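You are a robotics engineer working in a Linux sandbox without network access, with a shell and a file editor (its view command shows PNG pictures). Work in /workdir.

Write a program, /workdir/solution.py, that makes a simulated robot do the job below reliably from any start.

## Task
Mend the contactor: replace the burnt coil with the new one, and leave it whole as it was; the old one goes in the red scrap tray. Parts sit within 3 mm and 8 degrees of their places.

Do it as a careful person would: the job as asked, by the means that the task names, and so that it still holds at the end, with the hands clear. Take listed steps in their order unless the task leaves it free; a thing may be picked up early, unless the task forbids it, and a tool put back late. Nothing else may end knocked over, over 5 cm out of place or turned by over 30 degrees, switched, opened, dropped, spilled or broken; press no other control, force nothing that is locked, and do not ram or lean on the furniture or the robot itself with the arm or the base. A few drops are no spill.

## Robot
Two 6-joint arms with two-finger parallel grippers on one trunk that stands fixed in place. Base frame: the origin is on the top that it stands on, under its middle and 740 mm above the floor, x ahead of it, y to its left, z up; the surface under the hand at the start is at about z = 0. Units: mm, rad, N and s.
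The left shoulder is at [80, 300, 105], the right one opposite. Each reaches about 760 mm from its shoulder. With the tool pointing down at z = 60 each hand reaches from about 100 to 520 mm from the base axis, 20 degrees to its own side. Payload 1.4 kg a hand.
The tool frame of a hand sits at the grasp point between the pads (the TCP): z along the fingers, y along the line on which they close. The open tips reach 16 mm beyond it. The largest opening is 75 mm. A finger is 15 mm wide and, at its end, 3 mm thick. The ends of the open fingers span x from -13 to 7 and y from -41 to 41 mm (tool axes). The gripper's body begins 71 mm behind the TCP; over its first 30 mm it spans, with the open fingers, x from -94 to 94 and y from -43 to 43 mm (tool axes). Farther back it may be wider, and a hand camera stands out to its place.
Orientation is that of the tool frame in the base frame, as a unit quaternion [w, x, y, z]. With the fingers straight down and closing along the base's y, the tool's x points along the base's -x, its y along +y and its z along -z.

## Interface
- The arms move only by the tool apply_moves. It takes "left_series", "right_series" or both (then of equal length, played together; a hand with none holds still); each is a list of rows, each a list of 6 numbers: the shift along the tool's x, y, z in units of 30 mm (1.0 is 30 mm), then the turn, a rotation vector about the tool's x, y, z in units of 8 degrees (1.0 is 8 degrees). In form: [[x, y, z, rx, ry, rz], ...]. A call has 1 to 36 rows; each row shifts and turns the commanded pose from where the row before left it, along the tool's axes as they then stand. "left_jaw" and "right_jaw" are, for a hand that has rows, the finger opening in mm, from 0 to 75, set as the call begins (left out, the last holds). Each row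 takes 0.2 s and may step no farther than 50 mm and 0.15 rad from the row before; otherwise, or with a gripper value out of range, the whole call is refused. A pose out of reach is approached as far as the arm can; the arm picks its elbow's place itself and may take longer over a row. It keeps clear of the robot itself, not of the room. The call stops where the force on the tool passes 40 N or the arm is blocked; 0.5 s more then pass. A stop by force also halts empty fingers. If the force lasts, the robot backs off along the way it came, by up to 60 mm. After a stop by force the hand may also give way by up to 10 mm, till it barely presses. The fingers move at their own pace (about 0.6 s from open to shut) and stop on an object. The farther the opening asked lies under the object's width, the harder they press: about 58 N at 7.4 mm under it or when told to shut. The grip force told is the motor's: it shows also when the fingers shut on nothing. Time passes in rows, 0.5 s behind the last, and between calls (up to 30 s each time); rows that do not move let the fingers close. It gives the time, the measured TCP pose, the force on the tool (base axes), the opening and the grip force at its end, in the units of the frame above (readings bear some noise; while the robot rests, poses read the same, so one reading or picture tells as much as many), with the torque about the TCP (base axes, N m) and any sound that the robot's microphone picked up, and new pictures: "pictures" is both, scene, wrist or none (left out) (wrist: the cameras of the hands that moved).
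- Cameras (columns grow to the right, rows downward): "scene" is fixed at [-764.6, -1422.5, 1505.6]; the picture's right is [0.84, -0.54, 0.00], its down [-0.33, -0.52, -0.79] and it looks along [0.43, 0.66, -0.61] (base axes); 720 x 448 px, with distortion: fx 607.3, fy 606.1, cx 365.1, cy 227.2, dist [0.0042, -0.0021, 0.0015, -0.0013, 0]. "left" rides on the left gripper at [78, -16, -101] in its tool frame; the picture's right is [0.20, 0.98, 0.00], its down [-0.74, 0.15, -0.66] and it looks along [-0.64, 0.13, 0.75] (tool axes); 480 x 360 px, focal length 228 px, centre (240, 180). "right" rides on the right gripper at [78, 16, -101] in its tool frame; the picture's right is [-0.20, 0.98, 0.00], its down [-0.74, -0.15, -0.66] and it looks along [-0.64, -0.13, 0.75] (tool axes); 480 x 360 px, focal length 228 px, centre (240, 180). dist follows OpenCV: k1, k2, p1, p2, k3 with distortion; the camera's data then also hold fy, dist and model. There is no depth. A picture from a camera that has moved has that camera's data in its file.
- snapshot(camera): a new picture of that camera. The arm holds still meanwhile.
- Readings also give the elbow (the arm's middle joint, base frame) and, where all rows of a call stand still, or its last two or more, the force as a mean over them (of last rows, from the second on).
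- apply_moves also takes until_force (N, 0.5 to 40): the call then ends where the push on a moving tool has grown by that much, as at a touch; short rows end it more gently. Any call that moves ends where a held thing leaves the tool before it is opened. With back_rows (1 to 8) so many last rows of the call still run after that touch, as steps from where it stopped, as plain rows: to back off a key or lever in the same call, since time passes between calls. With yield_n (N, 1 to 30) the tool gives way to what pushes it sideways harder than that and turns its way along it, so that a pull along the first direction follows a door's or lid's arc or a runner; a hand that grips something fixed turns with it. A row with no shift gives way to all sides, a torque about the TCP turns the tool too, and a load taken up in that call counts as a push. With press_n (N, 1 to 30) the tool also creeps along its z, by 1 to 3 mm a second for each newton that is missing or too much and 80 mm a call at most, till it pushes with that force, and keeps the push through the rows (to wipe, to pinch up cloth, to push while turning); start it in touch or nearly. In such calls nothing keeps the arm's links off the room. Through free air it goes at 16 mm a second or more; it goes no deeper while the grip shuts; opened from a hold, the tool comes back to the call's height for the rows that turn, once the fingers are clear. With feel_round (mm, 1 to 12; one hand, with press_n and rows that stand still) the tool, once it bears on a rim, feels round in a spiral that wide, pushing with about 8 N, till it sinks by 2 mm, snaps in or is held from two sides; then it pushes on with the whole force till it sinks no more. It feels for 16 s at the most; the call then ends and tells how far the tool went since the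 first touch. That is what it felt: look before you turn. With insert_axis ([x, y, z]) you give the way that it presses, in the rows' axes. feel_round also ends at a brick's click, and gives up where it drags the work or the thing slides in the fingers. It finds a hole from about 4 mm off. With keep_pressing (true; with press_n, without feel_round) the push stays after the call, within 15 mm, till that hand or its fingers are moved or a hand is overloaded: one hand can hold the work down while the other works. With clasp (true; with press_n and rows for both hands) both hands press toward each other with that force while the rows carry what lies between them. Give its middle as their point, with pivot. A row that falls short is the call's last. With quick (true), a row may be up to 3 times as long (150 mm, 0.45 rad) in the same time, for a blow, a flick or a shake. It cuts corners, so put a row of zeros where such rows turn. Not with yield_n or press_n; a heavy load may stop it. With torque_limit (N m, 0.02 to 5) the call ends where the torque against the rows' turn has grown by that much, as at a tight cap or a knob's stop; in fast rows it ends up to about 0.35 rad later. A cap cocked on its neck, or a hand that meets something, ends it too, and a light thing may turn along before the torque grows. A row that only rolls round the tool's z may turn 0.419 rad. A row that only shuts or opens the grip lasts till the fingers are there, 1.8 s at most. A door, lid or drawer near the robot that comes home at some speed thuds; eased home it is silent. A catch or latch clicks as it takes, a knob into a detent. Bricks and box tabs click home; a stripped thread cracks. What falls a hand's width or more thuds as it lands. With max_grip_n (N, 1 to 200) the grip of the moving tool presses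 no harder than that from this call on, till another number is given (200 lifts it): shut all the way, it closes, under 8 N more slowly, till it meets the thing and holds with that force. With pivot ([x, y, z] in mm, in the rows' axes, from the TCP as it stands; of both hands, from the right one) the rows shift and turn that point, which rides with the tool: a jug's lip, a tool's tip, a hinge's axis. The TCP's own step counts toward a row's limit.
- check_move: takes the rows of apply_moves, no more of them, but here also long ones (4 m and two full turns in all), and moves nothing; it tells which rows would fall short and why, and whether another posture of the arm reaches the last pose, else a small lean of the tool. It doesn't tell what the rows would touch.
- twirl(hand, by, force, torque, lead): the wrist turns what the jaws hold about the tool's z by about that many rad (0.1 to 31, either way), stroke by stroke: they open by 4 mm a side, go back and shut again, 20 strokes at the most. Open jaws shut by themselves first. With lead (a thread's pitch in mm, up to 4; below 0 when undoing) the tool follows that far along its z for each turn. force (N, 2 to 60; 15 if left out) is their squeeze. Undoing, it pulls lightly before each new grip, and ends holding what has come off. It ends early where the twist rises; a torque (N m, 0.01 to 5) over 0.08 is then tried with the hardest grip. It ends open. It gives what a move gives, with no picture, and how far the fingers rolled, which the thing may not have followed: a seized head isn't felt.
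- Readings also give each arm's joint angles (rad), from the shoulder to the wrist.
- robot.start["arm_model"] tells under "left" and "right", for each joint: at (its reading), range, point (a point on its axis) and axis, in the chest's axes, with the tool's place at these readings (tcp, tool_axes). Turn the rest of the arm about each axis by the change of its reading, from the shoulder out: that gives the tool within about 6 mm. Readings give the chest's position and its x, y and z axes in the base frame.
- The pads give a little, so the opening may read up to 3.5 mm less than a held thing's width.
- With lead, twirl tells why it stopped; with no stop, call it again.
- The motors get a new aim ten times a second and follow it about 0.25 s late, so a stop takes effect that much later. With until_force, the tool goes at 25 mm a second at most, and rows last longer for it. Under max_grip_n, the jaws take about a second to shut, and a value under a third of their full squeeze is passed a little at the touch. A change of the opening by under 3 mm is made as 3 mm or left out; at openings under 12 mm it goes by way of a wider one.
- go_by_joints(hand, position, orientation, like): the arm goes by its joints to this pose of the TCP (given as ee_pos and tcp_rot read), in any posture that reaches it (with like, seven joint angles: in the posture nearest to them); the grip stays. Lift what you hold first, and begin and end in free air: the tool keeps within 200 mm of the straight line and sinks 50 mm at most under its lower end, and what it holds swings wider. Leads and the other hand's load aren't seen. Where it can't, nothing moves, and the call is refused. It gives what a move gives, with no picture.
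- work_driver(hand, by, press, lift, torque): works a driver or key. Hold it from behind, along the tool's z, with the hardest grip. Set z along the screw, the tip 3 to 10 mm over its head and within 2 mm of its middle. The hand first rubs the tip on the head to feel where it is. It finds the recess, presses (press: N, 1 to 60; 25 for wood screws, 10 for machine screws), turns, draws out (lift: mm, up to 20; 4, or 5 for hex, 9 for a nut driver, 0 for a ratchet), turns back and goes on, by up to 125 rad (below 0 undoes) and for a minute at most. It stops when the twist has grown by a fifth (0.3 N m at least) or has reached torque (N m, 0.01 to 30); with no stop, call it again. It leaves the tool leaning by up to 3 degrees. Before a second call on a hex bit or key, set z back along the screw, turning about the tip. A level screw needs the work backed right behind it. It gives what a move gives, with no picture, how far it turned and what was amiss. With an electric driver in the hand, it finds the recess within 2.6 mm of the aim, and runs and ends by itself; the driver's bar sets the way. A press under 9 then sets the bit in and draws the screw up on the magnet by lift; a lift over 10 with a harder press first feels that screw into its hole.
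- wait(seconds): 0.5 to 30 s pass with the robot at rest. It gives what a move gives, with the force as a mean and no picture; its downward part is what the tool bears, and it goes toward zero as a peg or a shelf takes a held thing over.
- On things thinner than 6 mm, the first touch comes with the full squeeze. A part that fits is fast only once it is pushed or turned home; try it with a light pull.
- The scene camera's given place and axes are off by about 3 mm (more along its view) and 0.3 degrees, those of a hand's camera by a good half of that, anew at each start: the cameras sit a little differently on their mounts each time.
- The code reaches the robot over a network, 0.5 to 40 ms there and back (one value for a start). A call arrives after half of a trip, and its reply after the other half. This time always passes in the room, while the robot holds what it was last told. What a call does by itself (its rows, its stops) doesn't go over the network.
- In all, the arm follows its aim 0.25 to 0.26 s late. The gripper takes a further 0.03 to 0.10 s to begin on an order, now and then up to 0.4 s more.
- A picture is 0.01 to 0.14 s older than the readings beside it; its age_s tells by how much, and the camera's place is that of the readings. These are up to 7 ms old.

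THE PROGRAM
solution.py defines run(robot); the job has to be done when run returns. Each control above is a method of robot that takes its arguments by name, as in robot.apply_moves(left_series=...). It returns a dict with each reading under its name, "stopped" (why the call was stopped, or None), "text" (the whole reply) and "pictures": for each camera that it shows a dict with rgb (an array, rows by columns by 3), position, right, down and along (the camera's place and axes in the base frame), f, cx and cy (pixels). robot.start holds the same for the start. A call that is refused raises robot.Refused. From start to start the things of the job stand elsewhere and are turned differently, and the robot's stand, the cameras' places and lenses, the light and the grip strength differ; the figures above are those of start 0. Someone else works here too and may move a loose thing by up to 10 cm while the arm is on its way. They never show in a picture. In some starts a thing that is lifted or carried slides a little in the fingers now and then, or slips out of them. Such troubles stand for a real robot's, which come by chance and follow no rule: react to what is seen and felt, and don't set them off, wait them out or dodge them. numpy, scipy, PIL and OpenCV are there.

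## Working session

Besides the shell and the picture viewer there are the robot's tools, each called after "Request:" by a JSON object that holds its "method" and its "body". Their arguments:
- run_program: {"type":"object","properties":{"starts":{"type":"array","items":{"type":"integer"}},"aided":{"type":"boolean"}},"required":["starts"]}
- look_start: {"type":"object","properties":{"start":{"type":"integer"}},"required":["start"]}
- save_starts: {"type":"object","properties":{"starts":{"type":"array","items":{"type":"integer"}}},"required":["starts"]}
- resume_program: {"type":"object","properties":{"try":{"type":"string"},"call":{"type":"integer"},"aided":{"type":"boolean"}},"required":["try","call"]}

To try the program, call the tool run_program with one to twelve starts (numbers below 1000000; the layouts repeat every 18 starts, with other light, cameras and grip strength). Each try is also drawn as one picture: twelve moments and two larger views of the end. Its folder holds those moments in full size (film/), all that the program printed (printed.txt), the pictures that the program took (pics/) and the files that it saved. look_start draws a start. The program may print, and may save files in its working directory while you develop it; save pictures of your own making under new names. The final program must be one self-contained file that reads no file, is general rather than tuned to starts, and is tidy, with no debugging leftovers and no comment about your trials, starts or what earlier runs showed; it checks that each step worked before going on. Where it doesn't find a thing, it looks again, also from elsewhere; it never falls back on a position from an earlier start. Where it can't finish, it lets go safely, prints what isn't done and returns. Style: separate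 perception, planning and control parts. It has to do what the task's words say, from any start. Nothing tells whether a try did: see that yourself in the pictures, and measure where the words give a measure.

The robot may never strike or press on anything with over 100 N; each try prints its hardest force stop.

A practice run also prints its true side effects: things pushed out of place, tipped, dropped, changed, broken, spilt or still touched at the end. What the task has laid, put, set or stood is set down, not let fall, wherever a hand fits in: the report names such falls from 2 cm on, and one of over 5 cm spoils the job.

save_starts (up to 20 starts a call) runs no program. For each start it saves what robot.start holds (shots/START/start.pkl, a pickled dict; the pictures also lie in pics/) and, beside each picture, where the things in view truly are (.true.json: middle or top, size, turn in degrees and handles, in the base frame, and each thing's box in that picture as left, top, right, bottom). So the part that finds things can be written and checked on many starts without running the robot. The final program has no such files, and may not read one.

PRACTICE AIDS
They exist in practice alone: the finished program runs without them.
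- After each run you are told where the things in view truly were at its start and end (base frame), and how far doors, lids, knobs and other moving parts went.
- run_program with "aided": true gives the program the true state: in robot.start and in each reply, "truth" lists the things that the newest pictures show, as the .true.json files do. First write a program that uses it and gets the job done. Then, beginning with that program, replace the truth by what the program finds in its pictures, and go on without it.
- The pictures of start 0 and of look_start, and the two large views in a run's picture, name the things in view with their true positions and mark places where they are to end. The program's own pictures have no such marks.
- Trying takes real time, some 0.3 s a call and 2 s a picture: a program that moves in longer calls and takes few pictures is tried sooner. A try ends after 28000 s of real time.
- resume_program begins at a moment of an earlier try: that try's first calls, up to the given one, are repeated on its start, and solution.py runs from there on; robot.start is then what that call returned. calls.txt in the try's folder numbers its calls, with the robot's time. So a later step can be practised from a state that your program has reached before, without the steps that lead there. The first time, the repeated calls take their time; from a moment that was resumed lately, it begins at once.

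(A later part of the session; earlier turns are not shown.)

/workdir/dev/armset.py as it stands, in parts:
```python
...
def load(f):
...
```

Request:
{"method": "run_program", "body": {"starts": [174,175,176,177,178,179,180,181,182,183,184,185]}}

```text
start 174: the program ran to its end; ended at 480 s after 272 calls; force stops 0; side effects: none; picture: runs/039_start174/film.png
truly, at the start (base frame, mm): new coil middle [173.0, 59.0, 15.0], turned 49.0 degrees; contactor cover middle [200.0, -100.0, 70.0], turned -90.0 degrees; red scrap tray top [220.0, -370.0, 3.0], turned -90.0 degrees; red scrap tray middle [220.0, -370.0, 20.0], turned -90.0 degrees; contactor leaflet middle [419.0, -66.0, 133.0], turned -98.0 degrees; parts box middle [520.0, -570.0, 25.0], turned -96.0 degrees; duct cover middle [820.0, 250.0, 123.0], turned 90.0 degrees
truly, at the end (base frame, mm): new coil middle [201.0, -100.0, 46.0], turned -90.0 degrees; contactor cover middle [200.0, -100.0, 70.0], turned -90.0 degrees; burnt coil middle [219.0, -371.0, 18.0], turned -179.0 degrees; red scrap tray top [220.0, -370.0, 3.0], turned -90.0 degrees; red scrap tray middle [220.0, -370.0, 20.0], turned -90.0 degrees; parts box middle [520.0, -570.0, 25.0], turned -96.0 degrees; contactor leaflet middle [419.0, -66.0, 133.0], turned -98.0 degrees
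Done: the contactor is whole with its new coil, the burnt one is in the scrap tray.

start 175: the program ran to its end; ended at 551 s after 318 calls; force stops 0; side effects: none; picture: runs/039_start175/film.png
truly, at the start (base frame, mm): new coil middle [333.0, 207.0, 15.0], turned -149.0 degrees; contact carrier middle [300.0, 50.0, 91.0], turned -90.0 degrees; contactor cover middle [300.0, 50.0, 70.0], turned -90.0 degrees; red scrap tray middle [320.0, -220.0, 20.0], turned -90.0 degrees; contactor leaflet middle [540.0, 126.0, 133.0], turned -100.0 degrees; parts box middle [620.0, -420.0, 25.0], turned -96.0 degrees
truly, at the end (base frame, mm): contact carrier middle [300.0, 50.0, 91.0], turned -91.0 degrees; contactor cover middle [300.0, 50.0, 70.0], turned -90.0 degrees; burnt coil middle [318.0, -219.0, 18.0], turned -1.0 degrees; red scrap tray top [320.0, -220.0, 3.0], turned -90.0 degrees; red scrap tray middle [320.0, -220.0, 20.0], turned -90.0 degrees; contactor leaflet middle [540.0, 126.0, 133.0], turned -100.0 degrees
Done: the contactor is whole with its new coil, the burnt one is in the scrap tray.

start 176: the program ran to its end; ended at 488 s after 285 calls; force stops 0; side effects: none; picture: runs/039_start176/film.png
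truly, at the start (base frame, mm): new coil middle [55.0, -72.0, 15.0], turned 133.0 degrees; contactor cover middle [283.0, -71.0, 70.0], turned -45.0 degrees; red scrap tray top [488.0, -247.0, 3.0], turned -45.0 degrees; red scrap tray middle [488.0, -247.0, 20.0], turned -45.0 degrees; spray bottle middle [587.0, 375.0, 255.0], turned 135.0 degrees; contactor leaflet middle [468.0, 84.0, 133.0], turned -44.0 degrees; spray bottle trigger middle [613.0, 349.0, 345.0], turned to -0.0 degrees (shut 0.0, open 20.0); duct cover middle [474.0, 615.0, 123.0], turned 135.0 degrees; insulated screwdriver middle [799.0, 332.0, 133.0], turned 147.0 degrees
truly, at the end (base frame, mm): new coil middle [284.0, -71.0, 46.0], turned 135.0 degrees; contactor cover middle [283.0, -71.0, 70.0], turned -45.0 degrees; burnt coil middle [488.0, -251.0, 18.0], turned -134.0 degrees; red scrap tray top [488.0, -247.0, 3.0], turned -45.0 degrees; duct cover middle [474.0, 615.0, 123.0], turned 135.0 degrees; red scrap tray middle [488.0, -247.0, 20.0], turned -45.0 degrees; spray bottle middle [587.0, 375.0, 255.0], turned 135.0 degrees; contactor leaflet middle [468.0, 84.0, 133.0], turned -44.0 degrees; spray bottle trigger middle [613.0, 349.0, 345.0], turned to -0.0 degrees (shut 0.0, open 20.0)
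truly, parts that move: spray bottle trigger turns from 0 (shut) to 20 (open) degrees: -0 at the start, -0 to -0 on the way, -0 at the end
Done: the contactor is whole with its new coil, the burnt one is in the scrap tray.

start 177: the program ran to its end; ended at 457 s after 271 calls; force stops 0; side effects: none; picture: runs/039_start177/film.png
truly, at the start (base frame, mm): new coil middle [134.0, -40.0, 15.0], turned 139.0 degrees; contactor cover middle [200.0, -200.0, 70.0], turned -90.0 degrees; red scrap tray top [220.0, -470.0, 3.0], turned -90.0 degrees; contactor leaflet middle [432.0, -140.0, 133.0], turned -94.0 degrees; red scrap tray middle [220.0, -470.0, 20.0], turned -90.0 degrees; parts box middle [520.0, -670.0, 25.0], turned -96.0 degrees; duct cover middle [820.0, 150.0, 123.0], turned 90.0 degrees
truly, at the end (base frame, mm): new coil middle [200.0, -200.0, 46.0], turned 91.0 degrees; contactor cover middle [200.0, -200.0, 70.0], turned -90.0 degrees; burnt coil middle [216.0, -474.0, 18.0], turned 180.0 degrees; red scrap tray top [220.0, -470.0, 3.0], turned -90.0 degrees; red scrap tray middle [220.0, -470.0, 20.0], turned -90.0 degrees; contactor leaflet middle [432.0, -140.0, 133.0], turned -94.0 degrees; parts box middle [520.0, -670.0, 25.0], turned -96.0 degrees
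Done: the contactor is whole with its new coil, the burnt one is in the scrap tray.

start 178: the program ran to its end; ended at 489 s after 277 calls; force stops 0; side effects: none; picture: runs/039_start178/film.png
truly, at the start (base frame, mm): new coil middle [161.0, 55.0, 15.0], turned -120.0 degrees; contact carrier middle [200.0, -100.0, 91.0], turned -90.0 degrees; contactor cover middle [200.0, -100.0, 70.0], turned -90.0 degrees; red scrap tray top [220.0, -370.0, 3.0], turned -90.0 degrees; red scrap tray middle [220.0, -370.0, 20.0], turned -90.0 degrees; contactor leaflet middle [461.0, -54.0, 133.0], turned -93.0 degrees; parts box middle [520.0, -570.0, 25.0], turned -96.0 degrees; duct cover middle [820.0, 250.0, 123.0], turned 90.0 degrees
truly, at the end (base frame, mm): new coil middle [200.0, -100.0, 46.0], turned 91.0 degrees; steel armature middle [201.0, -100.0, 67.0], turned -90.0 degrees; contact carrier middle [201.0, -99.0, 91.0], turned -90.0 degrees; contactor cover middle [200.0, -100.0, 70.0], turned -90.0 degrees; burnt coil middle [218.0, -372.0, 18.0], turned -180.0 degrees; red scrap tray top [220.0, -370.0, 3.0], turned -90.0 degrees; red scrap tray middle [220.0, -370.0, 20.0], turned -90.0 degrees; parts box middle [520.0, -570.0, 25.0], turned -96.0 degrees; contactor leaflet middle [461.0, -54.0, 133.0], turned -93.0 degrees
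Done: the contactor is whole with its new coil, the burnt one is in the scrap tray.

start 179: the program ran to its end; ended at 443 s after 255 calls; force stops 0; side effects: none; picture: runs/039_start179/film.png
truly, at the start (base frame, mm): new coil middle [109.0, 67.0, 15.0], turned 179.0 degrees; contact carrier middle [212.0, -71.0, 91.0], turned -45.0 degrees; contactor cover middle [212.0, -71.0, 70.0], turned -45.0 degrees; red scrap tray top [417.0, -247.0, 3.0], turned -45.0 degrees; red scrap tray middle [417.0, -247.0, 20.0], turned -45.0 degrees; spray bottle middle [516.0, 375.0, 255.0], turned 135.0 degrees; contactor leaflet middle [448.0, 49.0, 133.0], turned -46.0 degrees; spray bottle trigger middle [542.0, 349.0, 345.0], turned to -0.0 degrees (shut 0.0, open 20.0); duct cover middle [403.0, 615.0, 123.0], turned 135.0 degrees; parts box middle [771.0, -177.0, 25.0], turned -51.0 degrees
truly, at the end (base frame, mm): new coil middle [213.0, -70.0, 46.0], turned 135.0 degrees; contact carrier middle [212.0, -70.0, 91.0], turned -45.0 degrees; contactor cover middle [212.0, -71.0, 70.0], turned -45.0 degrees; burnt coil middle [418.0, -250.0, 18.0], turned -135.0 degrees; red scrap tray top [417.0, -247.0, 3.0], turned -45.0 degrees; red scrap tray middle [417.0, -247.0, 20.0], turned -45.0 degrees; spray bottle middle [516.0, 375.0, 255.0], turned 135.0 degrees; spray bottle trigger middle [542.0, 349.0, 345.0], turned to -0.0 degrees (shut 0.0, open 20.0); contactor leaflet middle [448.0, 49.0, 133.0], turned -46.0 degrees
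truly, parts that move: spray bottle trigger turns from 0 (shut) to 20 (open) degrees: -0 at the start, -0 to -0 on the way, -0 at the end
Done: the contactor is whole with its new coil, the burnt one is in the scrap tray.

start 180: the program ran to its end; ended at 474 s after 264 calls; force stops 0; side effects: none; picture: runs/039_start180/film.png
truly, at the start (base frame, mm): new coil middle [80.0, 145.0, 15.0], turned 36.0 degrees; contact carrier middle [300.0, 50.0, 91.0], turned -90.0 degrees; contactor cover middle [300.0, 50.0, 70.0], turned -90.0 degrees; red scrap tray top [320.0, -220.0, 3.0], turned -90.0 degrees; red scrap tray middle [320.0, -220.0, 20.0], turned -90.0 degrees; contactor leaflet middle [512.0, -45.0, 133.0], turned -89.0 degrees; parts box middle [620.0, -420.0, 25.0], turned -96.0 degrees
truly, at the end (base frame, mm): contact carrier middle [300.0, 50.0, 91.0], turned -90.0 degrees; contactor cover middle [300.0, 50.0, 70.0], turned -90.0 degrees; burnt coil middle [319.0, -220.0, 18.0], turned -1.0 degrees; red scrap tray top [320.0, -220.0, 3.0], turned -90.0 degrees; red scrap tray middle [320.0, -220.0, 20.0], turned -90.0 degrees
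Done: the contactor is whole with its new coil, the burnt one is in the scrap tray.

start 181: the program ran to its end; ended at 470 s after 266 calls; force stops 0; side effects: none; picture: runs/039_start181/film.png
truly, at the start (base frame, mm): new coil middle [299.0, 238.0, 15.0], turned -8.0 degrees; contact carrier middle [300.0, 50.0, 91.0], turned -90.0 degrees; contactor cover middle [300.0, 50.0, 70.0], turned -90.0 degrees; red scrap tray top [320.0, -220.0, 3.0], turned -90.0 degrees; red scrap tray middle [320.0, -220.0, 20.0], turned -90.0 degrees; contactor leaflet middle [544.0, 97.0, 133.0], turned -91.0 degrees; parts box middle [620.0, -420.0, 25.0], turned -96.0 degrees
truly, at the end (base frame, mm): contact carrier middle [300.0, 50.0, 91.0], turned -90.0 degrees; contactor cover middle [300.0, 50.0, 70.0], turned -90.0 degrees; burnt coil middle [322.0, -220.0, 18.0], turned -2.0 degrees; red scrap tray top [320.0, -220.0, 3.0], turned -90.0 degrees; red scrap tray middle [320.0, -220.0, 20.0], turned -90.0 degrees; parts box middle [620.0, -420.0, 25.0], turned -96.0 degrees
Done: the contactor is whole with its new coil, the burnt one is in the scrap tray.

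start 182: the program ran to its end; ended at 484 s after 269 calls; force stops 0; side effects: none; picture: runs/039_start182/film.png
truly, at the start (base frame, mm): new coil middle [165.0, 163.0, 15.0], turned 65.0 degrees; contact carrier middle [350.0, 100.0, 91.0], turned -90.0 degrees; contactor cover middle [350.0, 100.0, 70.0], turned -90.0 degrees; red scrap tray top [370.0, -170.0, 3.0], turned -90.0 degrees; red scrap tray middle [370.0, -170.0, 20.0], turned -90.0 degrees; contactor leaflet middle [580.0, 220.0, 133.0], turned -96.0 degrees; parts box middle [670.0, -370.0, 25.0], turned -96.0 degrees
truly, at the end (base frame, mm): contact carrier middle [349.0, 100.0, 91.0], turned -90.0 degrees; contactor cover middle [350.0, 100.0, 70.0], turned -90.0 degrees; burnt coil middle [369.0, -169.0, 18.0], turned 0.0 degrees; red scrap tray top [370.0, -170.0, 3.0], turned -90.0 degrees; red scrap tray middle [370.0, -170.0, 20.0], turned -90.0 degrees; contactor leaflet middle [580.0, 220.0, 133.0], turned -96.0 degrees
Done: the contactor is whole with its new coil, the burnt one is in the scrap tray.

start 183: the program ran to its end; ended at 489 s after 272 calls; force stops 0; side effects: none; picture: runs/039_start183/film.png
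truly, at the start (base frame, mm): new coil middle [231.0, 180.0, 15.0], turned -43.0 degrees; contactor cover middle [300.0, 50.0, 70.0], turned -90.0 degrees; red scrap tray top [320.0, -220.0, 3.0], turned -90.0 degrees; red scrap tray middle [320.0, -220.0, 20.0], turned -90.0 degrees; parts box middle [620.0, -420.0, 25.0], turned -96.0 degrees; contactor leaflet middle [535.0, -32.0, 133.0], turned -86.0 degrees
truly, at the end (base frame, mm): contact carrier middle [301.0, 50.0, 91.0], turned -90.0 degrees; contactor cover middle [300.0, 50.0, 70.0], turned -90.0 degrees; burnt coil middle [320.0, -220.0, 18.0], turned 2.0 degrees; red scrap tray top [320.0, -220.0, 3.0], turned -90.0 degrees; red scrap tray middle [320.0, -220.0, 20.0], turned -90.0 degrees; parts box middle [620.0, -420.0, 25.0], turned -96.0 degrees
Done: the contactor is whole with its new coil, the burnt one is in the scrap tray.

start 184: the program ran to its end; ended at 592 s after 308 calls; force stops 0; side effects: none; picture: runs/039_start184/film.png
truly, at the start (base frame, mm): new coil middle [272.0, 71.0, 15.0], turned 152.0 degrees; contact carrier middle [250.0, -100.0, 91.0], turned -90.0 degrees; contactor cover middle [250.0, -100.0, 70.0], turned -90.0 degrees; red scrap tray top [270.0, -370.0, 3.0], turned -90.0 degrees; red scrap tray middle [270.0, -370.0, 20.0], turned -90.0 degrees; contactor leaflet middle [497.0, -126.0, 133.0], turned -89.0 degrees; parts box middle [570.0, -570.0, 25.0], turned -96.0 degrees
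truly, at the end (base frame, mm): contact carrier middle [250.0, -100.0, 91.0], turned -90.0 degrees; contactor cover middle [250.0, -100.0, 70.0], turned -90.0 degrees; burnt coil middle [271.0, -372.0, 18.0], turned -180.0 degrees; red scrap tray top [270.0, -370.0, 3.0], turned -90.0 degrees; red scrap tray middle [270.0, -370.0, 20.0], turned -90.0 degrees; contactor leaflet middle [497.0, -126.0, 133.0], turned -89.0 degrees; parts box middle [570.0, -570.0, 25.0], turned -96.0 degrees
Trouble: the contact carrier slipped out of the fingers.
Done: the contactor is whole with its new coil, the burnt one is in the scrap tray.

start 185: the program ran to its end; ended at 473 s after 268 calls; force stops 0; side effects: none; picture: runs/039_start185/film.png
truly, at the start (base frame, mm): new coil middle [231.0, -16.0, 15.0], turned 168.0 degrees; contact carrier middle [300.0, -150.0, 91.0], turned -90.0 degrees; contactor cover middle [300.0, -150.0, 70.0], turned -90.0 degrees; red scrap tray top [320.0, -420.0, 3.0], turned -90.0 degrees; red scrap tray middle [320.0, -420.0, 20.0], turned -90.0 degrees; contactor leaflet middle [529.0, -67.0, 133.0], turned -84.0 degrees; parts box middle [620.0, -620.0, 25.0], turned -96.0 degrees
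truly, at the end (base frame, mm): new coil middle [301.0, -151.0, 46.0], turned 90.0 degrees; contact carrier middle [301.0, -151.0, 91.0], turned -90.0 degrees; contactor cover middle [300.0, -150.0, 70.0], turned -90.0 degrees; burnt coil middle [318.0, -424.0, 18.0], turned -30.0 degrees; red scrap tray top [320.0, -420.0, 3.0], turned -90.0 degrees; red scrap tray middle [320.0, -420.0, 20.0], turned -90.0 degrees
Done: the contactor is whole with its new coil, the burnt one is in the scrap tray.
```

View /workdir/runs/039_start184/film.png

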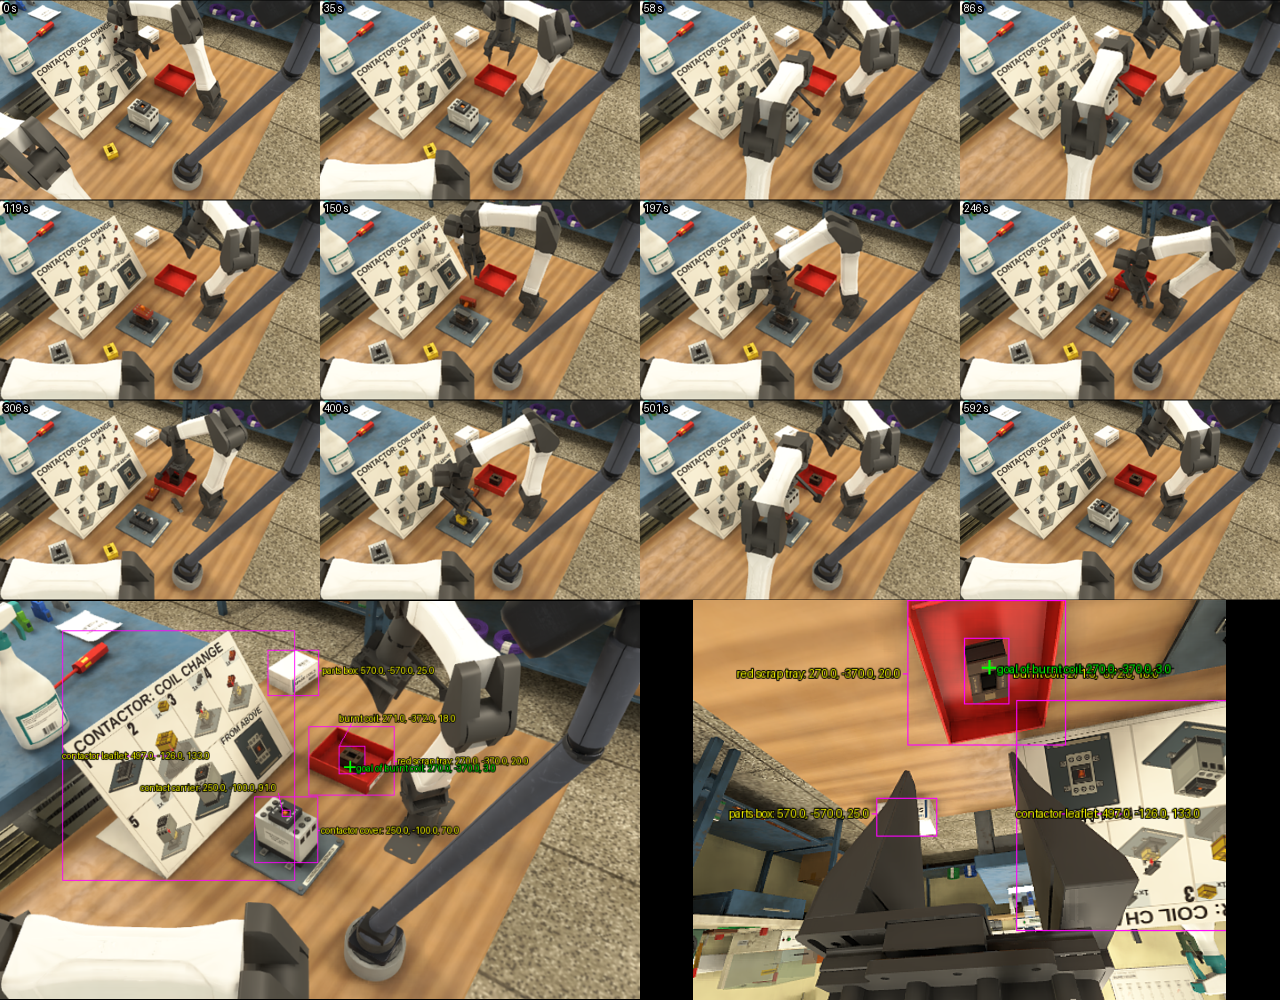

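```bash
cd /workdir && ls runs/039_start184 runs/039_start184/film; ls runs/039_start184/pics | wc -l; for d in runs/039_*; do echo $d; cat $d/printed.txt; done; grep -n -i -B2 -A14 "COIL *=" solution.py | head -120
```

```text
runs/039_start184:
calls.txt
film
film.png
pics
printed.txt
solution.py

runs/039_start184/film:
00_0s.png
01_35s.png
02_58s.png
03_86s.png
04_119s.png
05_150s.png
06_197s.png
07_246s.png
08_306s.png
09_400s.png
10_501s.png
11_592s.png
158
runs/039_start174
Done: the contactor is whole with its new coil, the burnt one is in the scrap tray.
runs/039_start175
Done: the contactor is whole with its new coil, the burnt one is in the scrap tray.
runs/039_start176
Done: the contactor is whole with its new coil, the burnt one is in the scrap tray.
runs/039_start177
Done: the contactor is whole with its new coil, the burnt one is in the scrap tray.
runs/039_start178
Done: the contactor is whole with its new coil, the burnt one is in the scrap tray.
runs/039_start179
Done: the contactor is whole with its new coil, the burnt one is in the scrap tray.
runs/039_start180
Done: the contactor is whole with its new coil, the burnt one is in the scrap tray.
runs/039_start181
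Done: the contactor is whole with its new coil, the burnt one is in the scrap tray.
runs/039_start182
Done: the contactor is whole with its new coil, the burnt one is in the scrap tray.
runs/039_start183
Done: the contactor is whole with its new coil, the burnt one is in the scrap tray.
runs/039_start184
Trouble: the contact carrier slipped out of the fingers.
Done: the contactor is whole with its new coil, the burnt one is in the scrap tray.
runs/039_start185
Done: the contactor is whole with its new coil, the burnt one is in the scrap tray.
```

```bash
cd /workdir && python - <<'E'
import glob, cv2, numpy as np
ims=[]
for d in sorted(glob.glob('runs/039_*')):
    f=sorted(glob.glob(d+'/film/*.png'))[-1]
    im=cv2.imread(f); im=cv2.resize(im,(640,400))
    cv2.putText(im,d[-3:],(8,28),0,0.9,(0,255,0),2)
    ims.append(im)
m=np.vstack([np.hstack(ims[i:i+3]) for i in range(0,12,3)])
cv2.imwrite('dev/ends_039.png',m); print(m.shape)
E
cmp solution.py runs/039_start174/solution.py && echo same; grep -n "slipped" solution.py; sed -n '55,110p' runs/039_start184/calls.txt | cut -c1-170
```

```text
(1600, 1920, 3)
same
1930:    def slipped(self):
1977:            if self.slipped:
1978:                raise Trouble(f'the {self.load} slipped out of the fingers')
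2468:        if hand.slipped:
55 121.2 s apply_moves
56 125.0 s apply_moves
57 125.0 s snapshot
58 126.1 s check_move
59 127.8 s apply_moves
60 129.5 s apply_moves
61 131.2 s apply_moves
62 132.9 s apply_moves
63 132.9 s snapshot
64 135.3 s apply_moves
65 137.0 s apply_moves
66 138.5 s apply_moves
67 138.5 s snapshot
68 142.1 s apply_moves
69 143.4 s apply_moves
70 144.7 s apply_moves
71 147.0 s apply_moves
72 147.6 s check_move
73 150.2 s apply_moves
74 150.2 s snapshot
75 151.7 s check_move
76 155.9 s apply_moves
77 155.9 s snapshot
78 156.8 s snapshot
79 176.3 s check_move
80 177.8 s apply_moves
81 181.0 s apply_moves
82 181.0 s snapshot
83 187.1 s check_move
84 188.4 s apply_moves
85 190.6 s apply_moves
86 190.6 s snapshot
87 193.2 s apply_moves
88 194.9 s apply_moves
89 194.9 s snapshot
90 197.2 s apply_moves
91 199.1 s apply_moves
92 200.8 s apply_moves
93 200.8 s snapshot
94 208.2 s apply_moves
95 208.2 s snapshot
96 212.0 s apply_moves
97 213.8 s apply_moves
98 215.1 s apply_moves
99 216.4 s apply_moves
100 217.9 s apply_moves
101 219.2 s apply_moves
102 221.3 s apply_moves
103 221.3 s snapshot
104 224.3 s check_move
105 225.8 s apply_moves
106 228.5 s apply_moves
107 228.5 s snapshot
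108 229.6 s check_move
109 231.6 s apply_moves
110 233.3 s apply_moves
```

View /workdir/dev/ends_039.png

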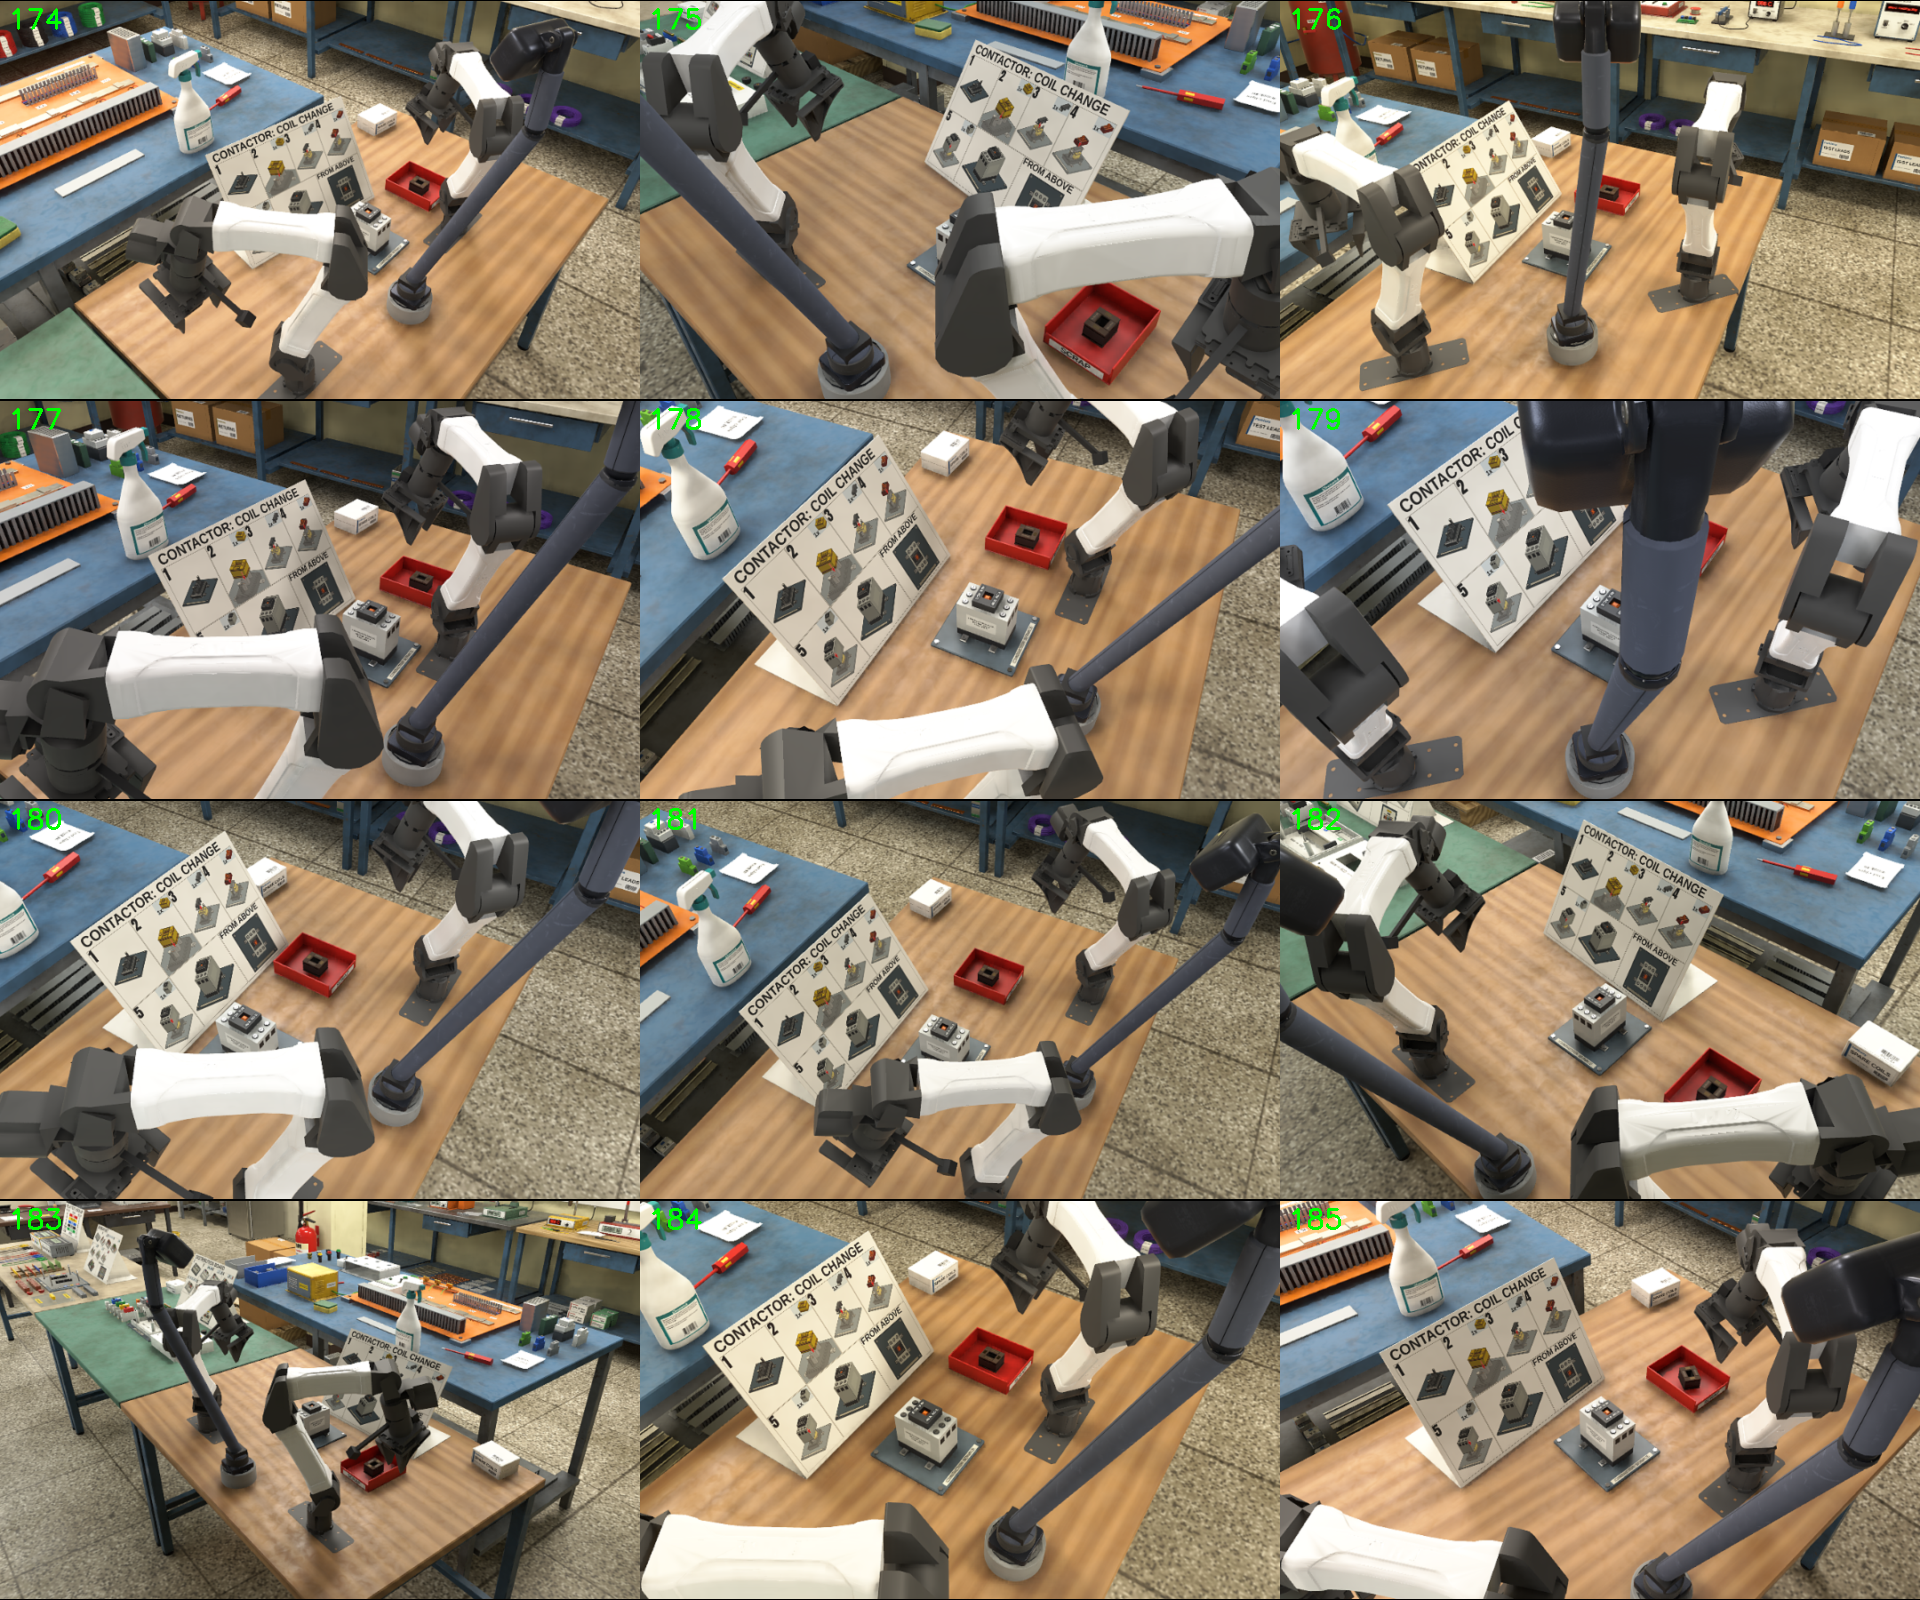

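```bash
cd /workdir && ls runs/039_start175/pics | tail -40 | grep png | tr '\n' ' '; cat $(ls runs/039_start175/pics/*.json | tail -1) | head -c 700; python - <<'E'
import glob, cv2, json, numpy as np
xy={174:(200,-100),175:(300,50),176:(283,-71),177:(200,-200),178:(200,-100),179:(212,-71),180:(300,50),181:(300,50),182:(350,100),183:(300,50),184:(250,-100),185:(300,-150)}
rows=[]
for s,(x,y) in xy.items():
    fs=[f for f in sorted(glob.glob(f'runs/039_start{s}/pics/*.png')) if 'scene' not in f]
    crops=[]
    for f in fs:
        c=json.load(open(f[:-4]+'.json'))
        d=np.array([x,y,65.])-np.array(c['position'])
        z=d@np.array(c['along'])
        if z<40: continue
        u=c['cx']+c['f']*(d@np.array(c['right']))/z; v=c['cy']+c['f']*(d@np.array(c['down']))/z
        if not(20<u<460 and 20<v<340): continue
        r=c['f']*70/z
        M=np.array([[75/r,0,75-75/r*u],[0,75/r,75-75/r*v]])
        crops.append(cv2.warpAffine(cv2.imread(f),M,(150,150)))
    idx=np.linspace(len(crops)*0.55,len(crops)-1,12).round().astype(int)
    row=np.hstack([crops[i] for i in idx]); cv2.putText(row,str(s),(3,18),0,0.6,(0,255,0),2)
    rows.append(row)
cv2.imwrite('dev/inside_039.png',np.vstack(rows))
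E
```

```text
286_left.png 290_left.png 292_left.png 295_left.png 301_left.png 305_left.png 309_left.png 318_left.png 322_left.png 325_left.png 327_left.png 333_left.png 335_left.png 338_left.png 340_left.png 342_left.png 344_left.png 346_left.png 351_left.png 359_left.png {"position": [184.1, 29.2, 223.6], "right": [-0.2065, 0.9674, -0.1467], "down": [0.3457, 0.2125, 0.914], "along": [0.9153, 0.138, -0.3782], "f": 227.8, "cx": 240.0, "cy": 180.0, "age_s": 0.038}
```

View /workdir/dev/inside_039.png

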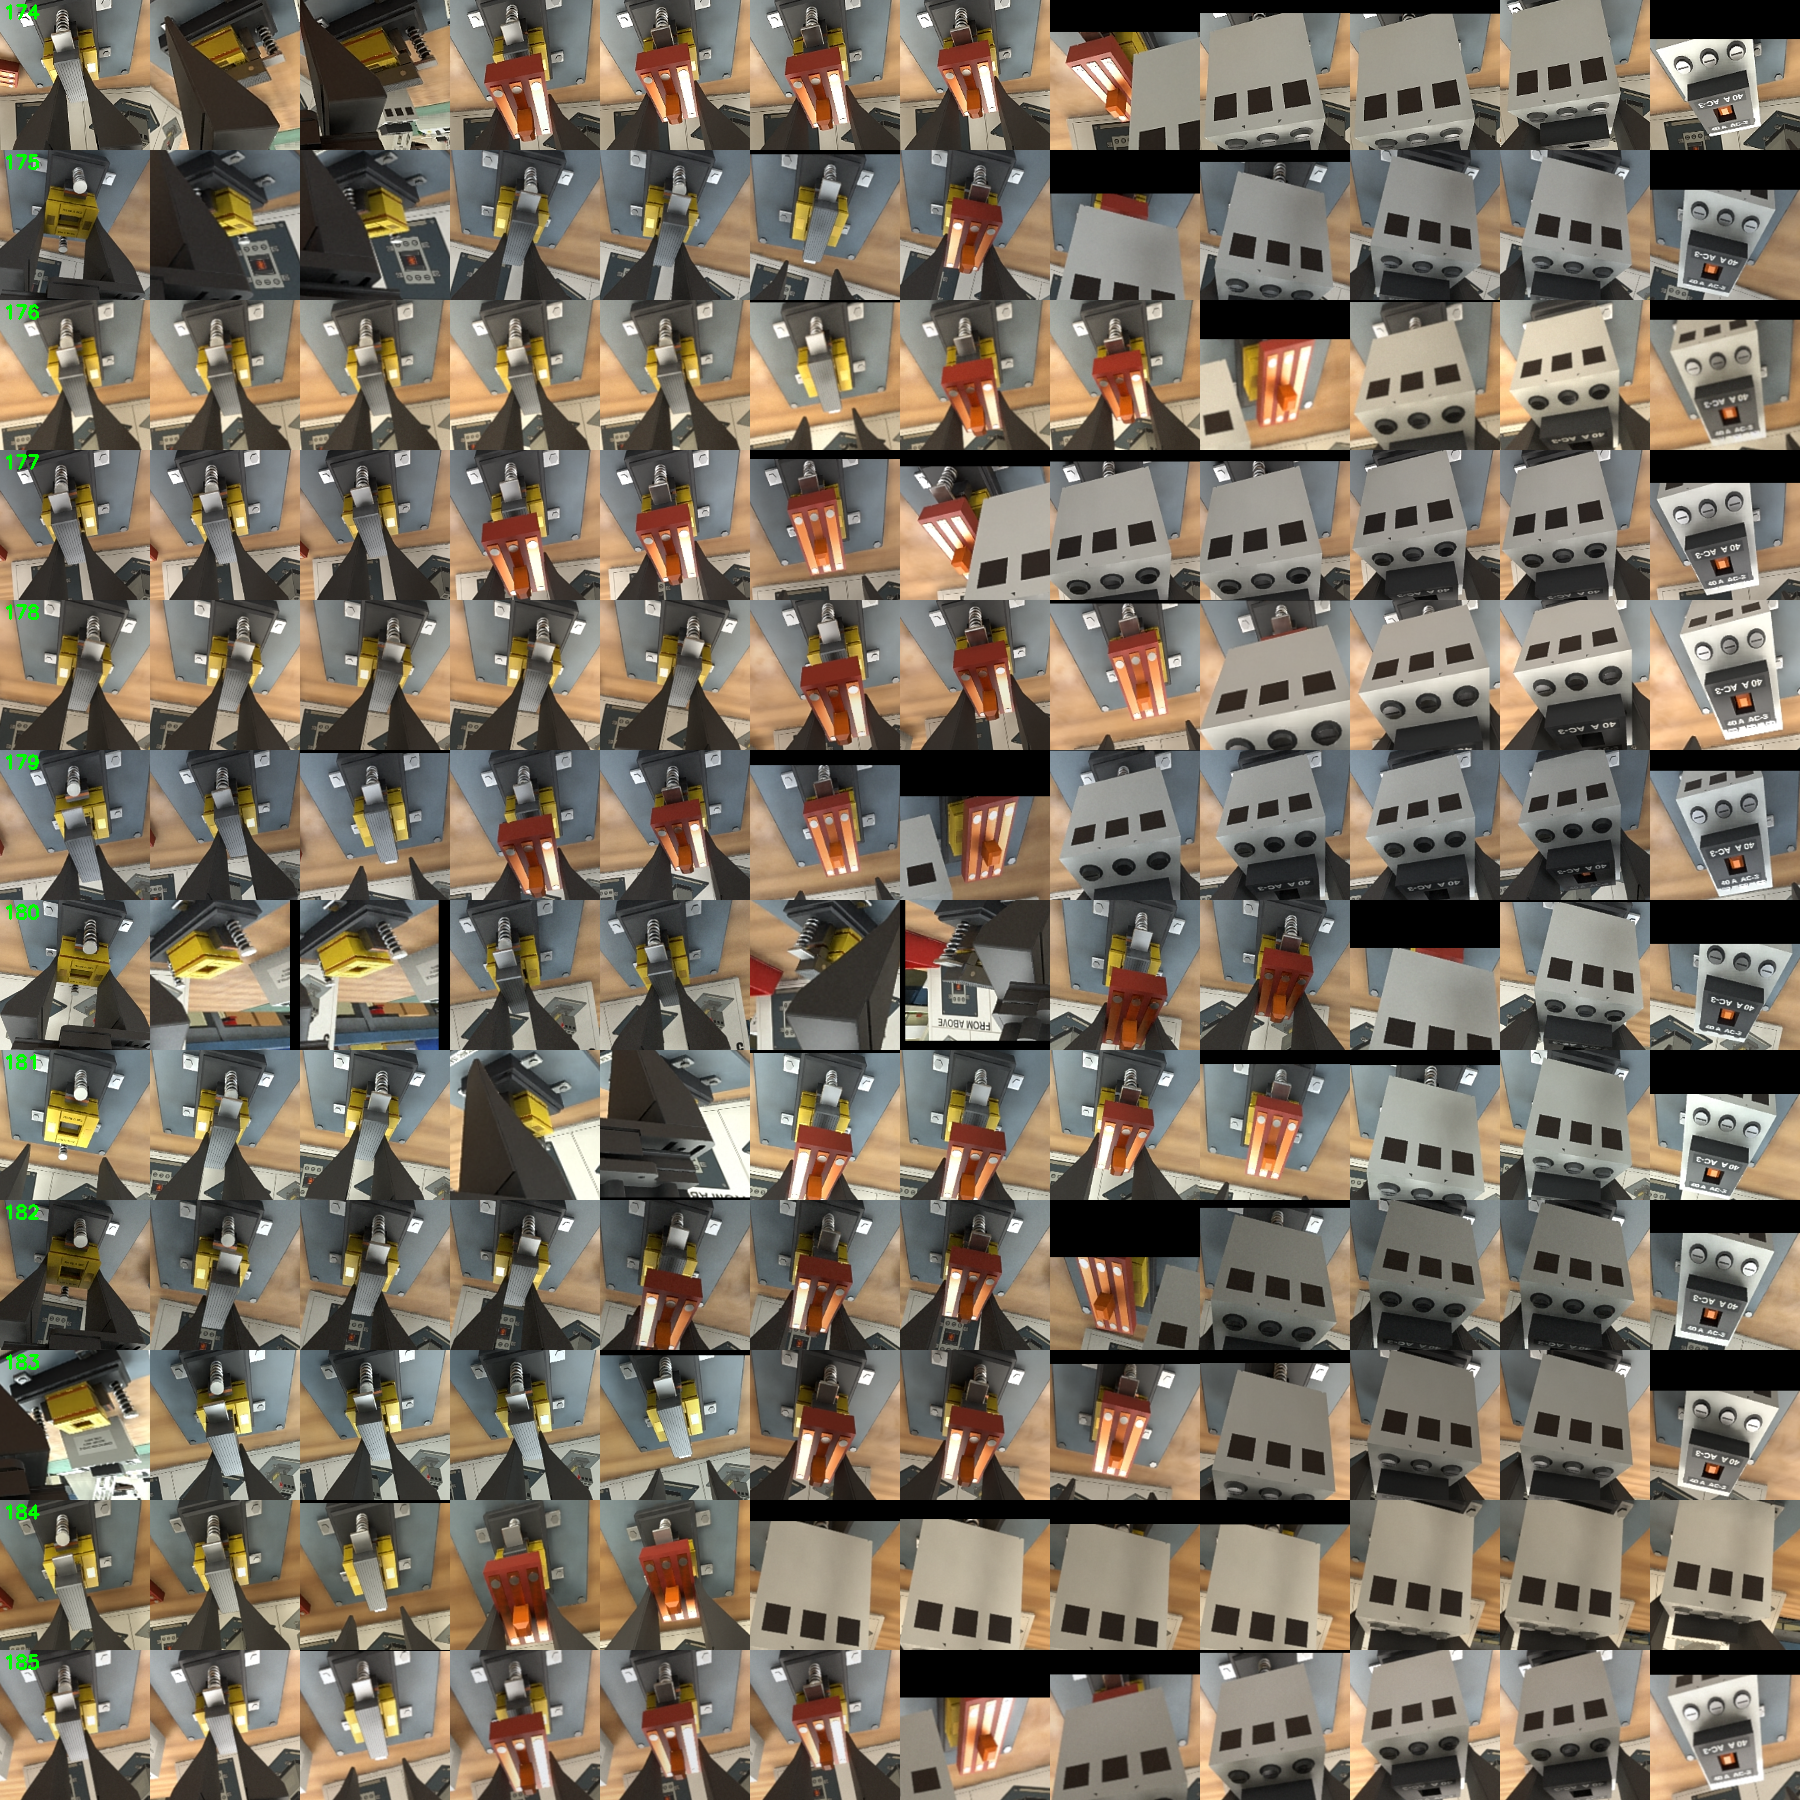

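```bash
cd /workdir && python - <<'E'
import cv2, numpy as np
d='runs/039_start184/film/'
ims=[cv2.imread(d+n) for n in('04_119s.png','05_150s.png','07_246s.png')]
h,w=ims[0].shape[:2]
out=[cv2.resize(i[int(h*.25):int(h*.8),int(w*.3):int(w*.68)],None,fx=2.2,fy=2.2,interpolation=cv2.INTER_CUBIC) for i in ims]
cv2.imwrite('dev/slip_184.png',np.hstack(out))
E
cmp solution.py dev/core_038.py && cmp solution.py runs/039_start185/solution.py && echo final-unchanged
```

```text
final-unchanged
```

View /workdir/dev/slip_184.png

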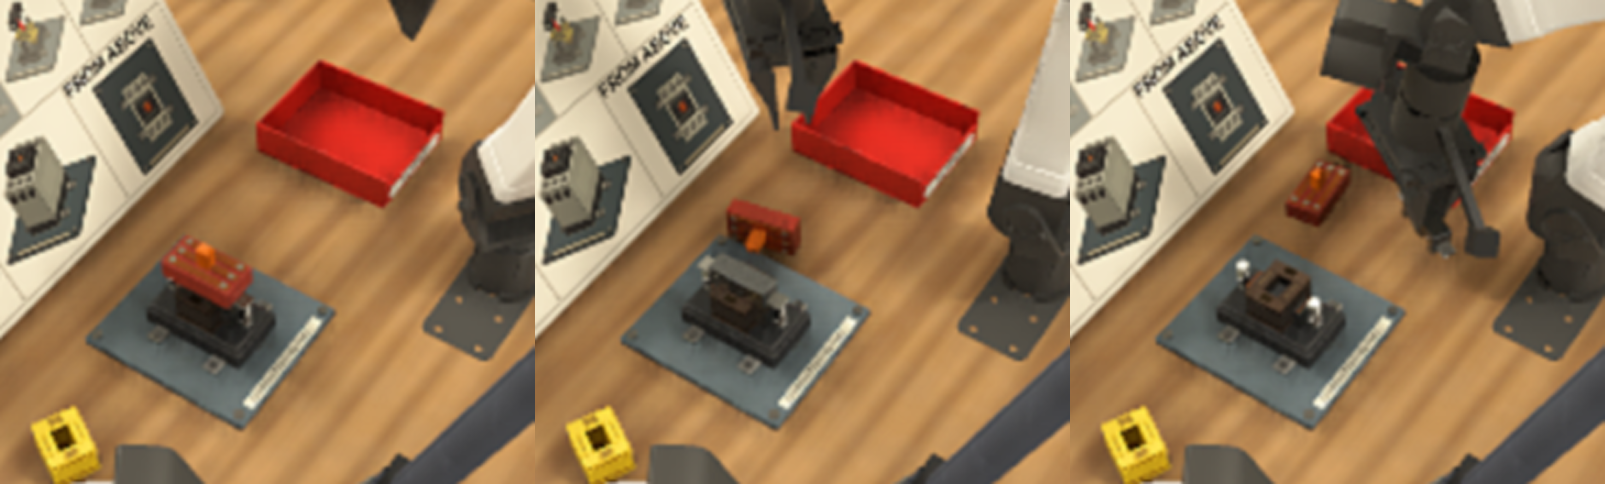

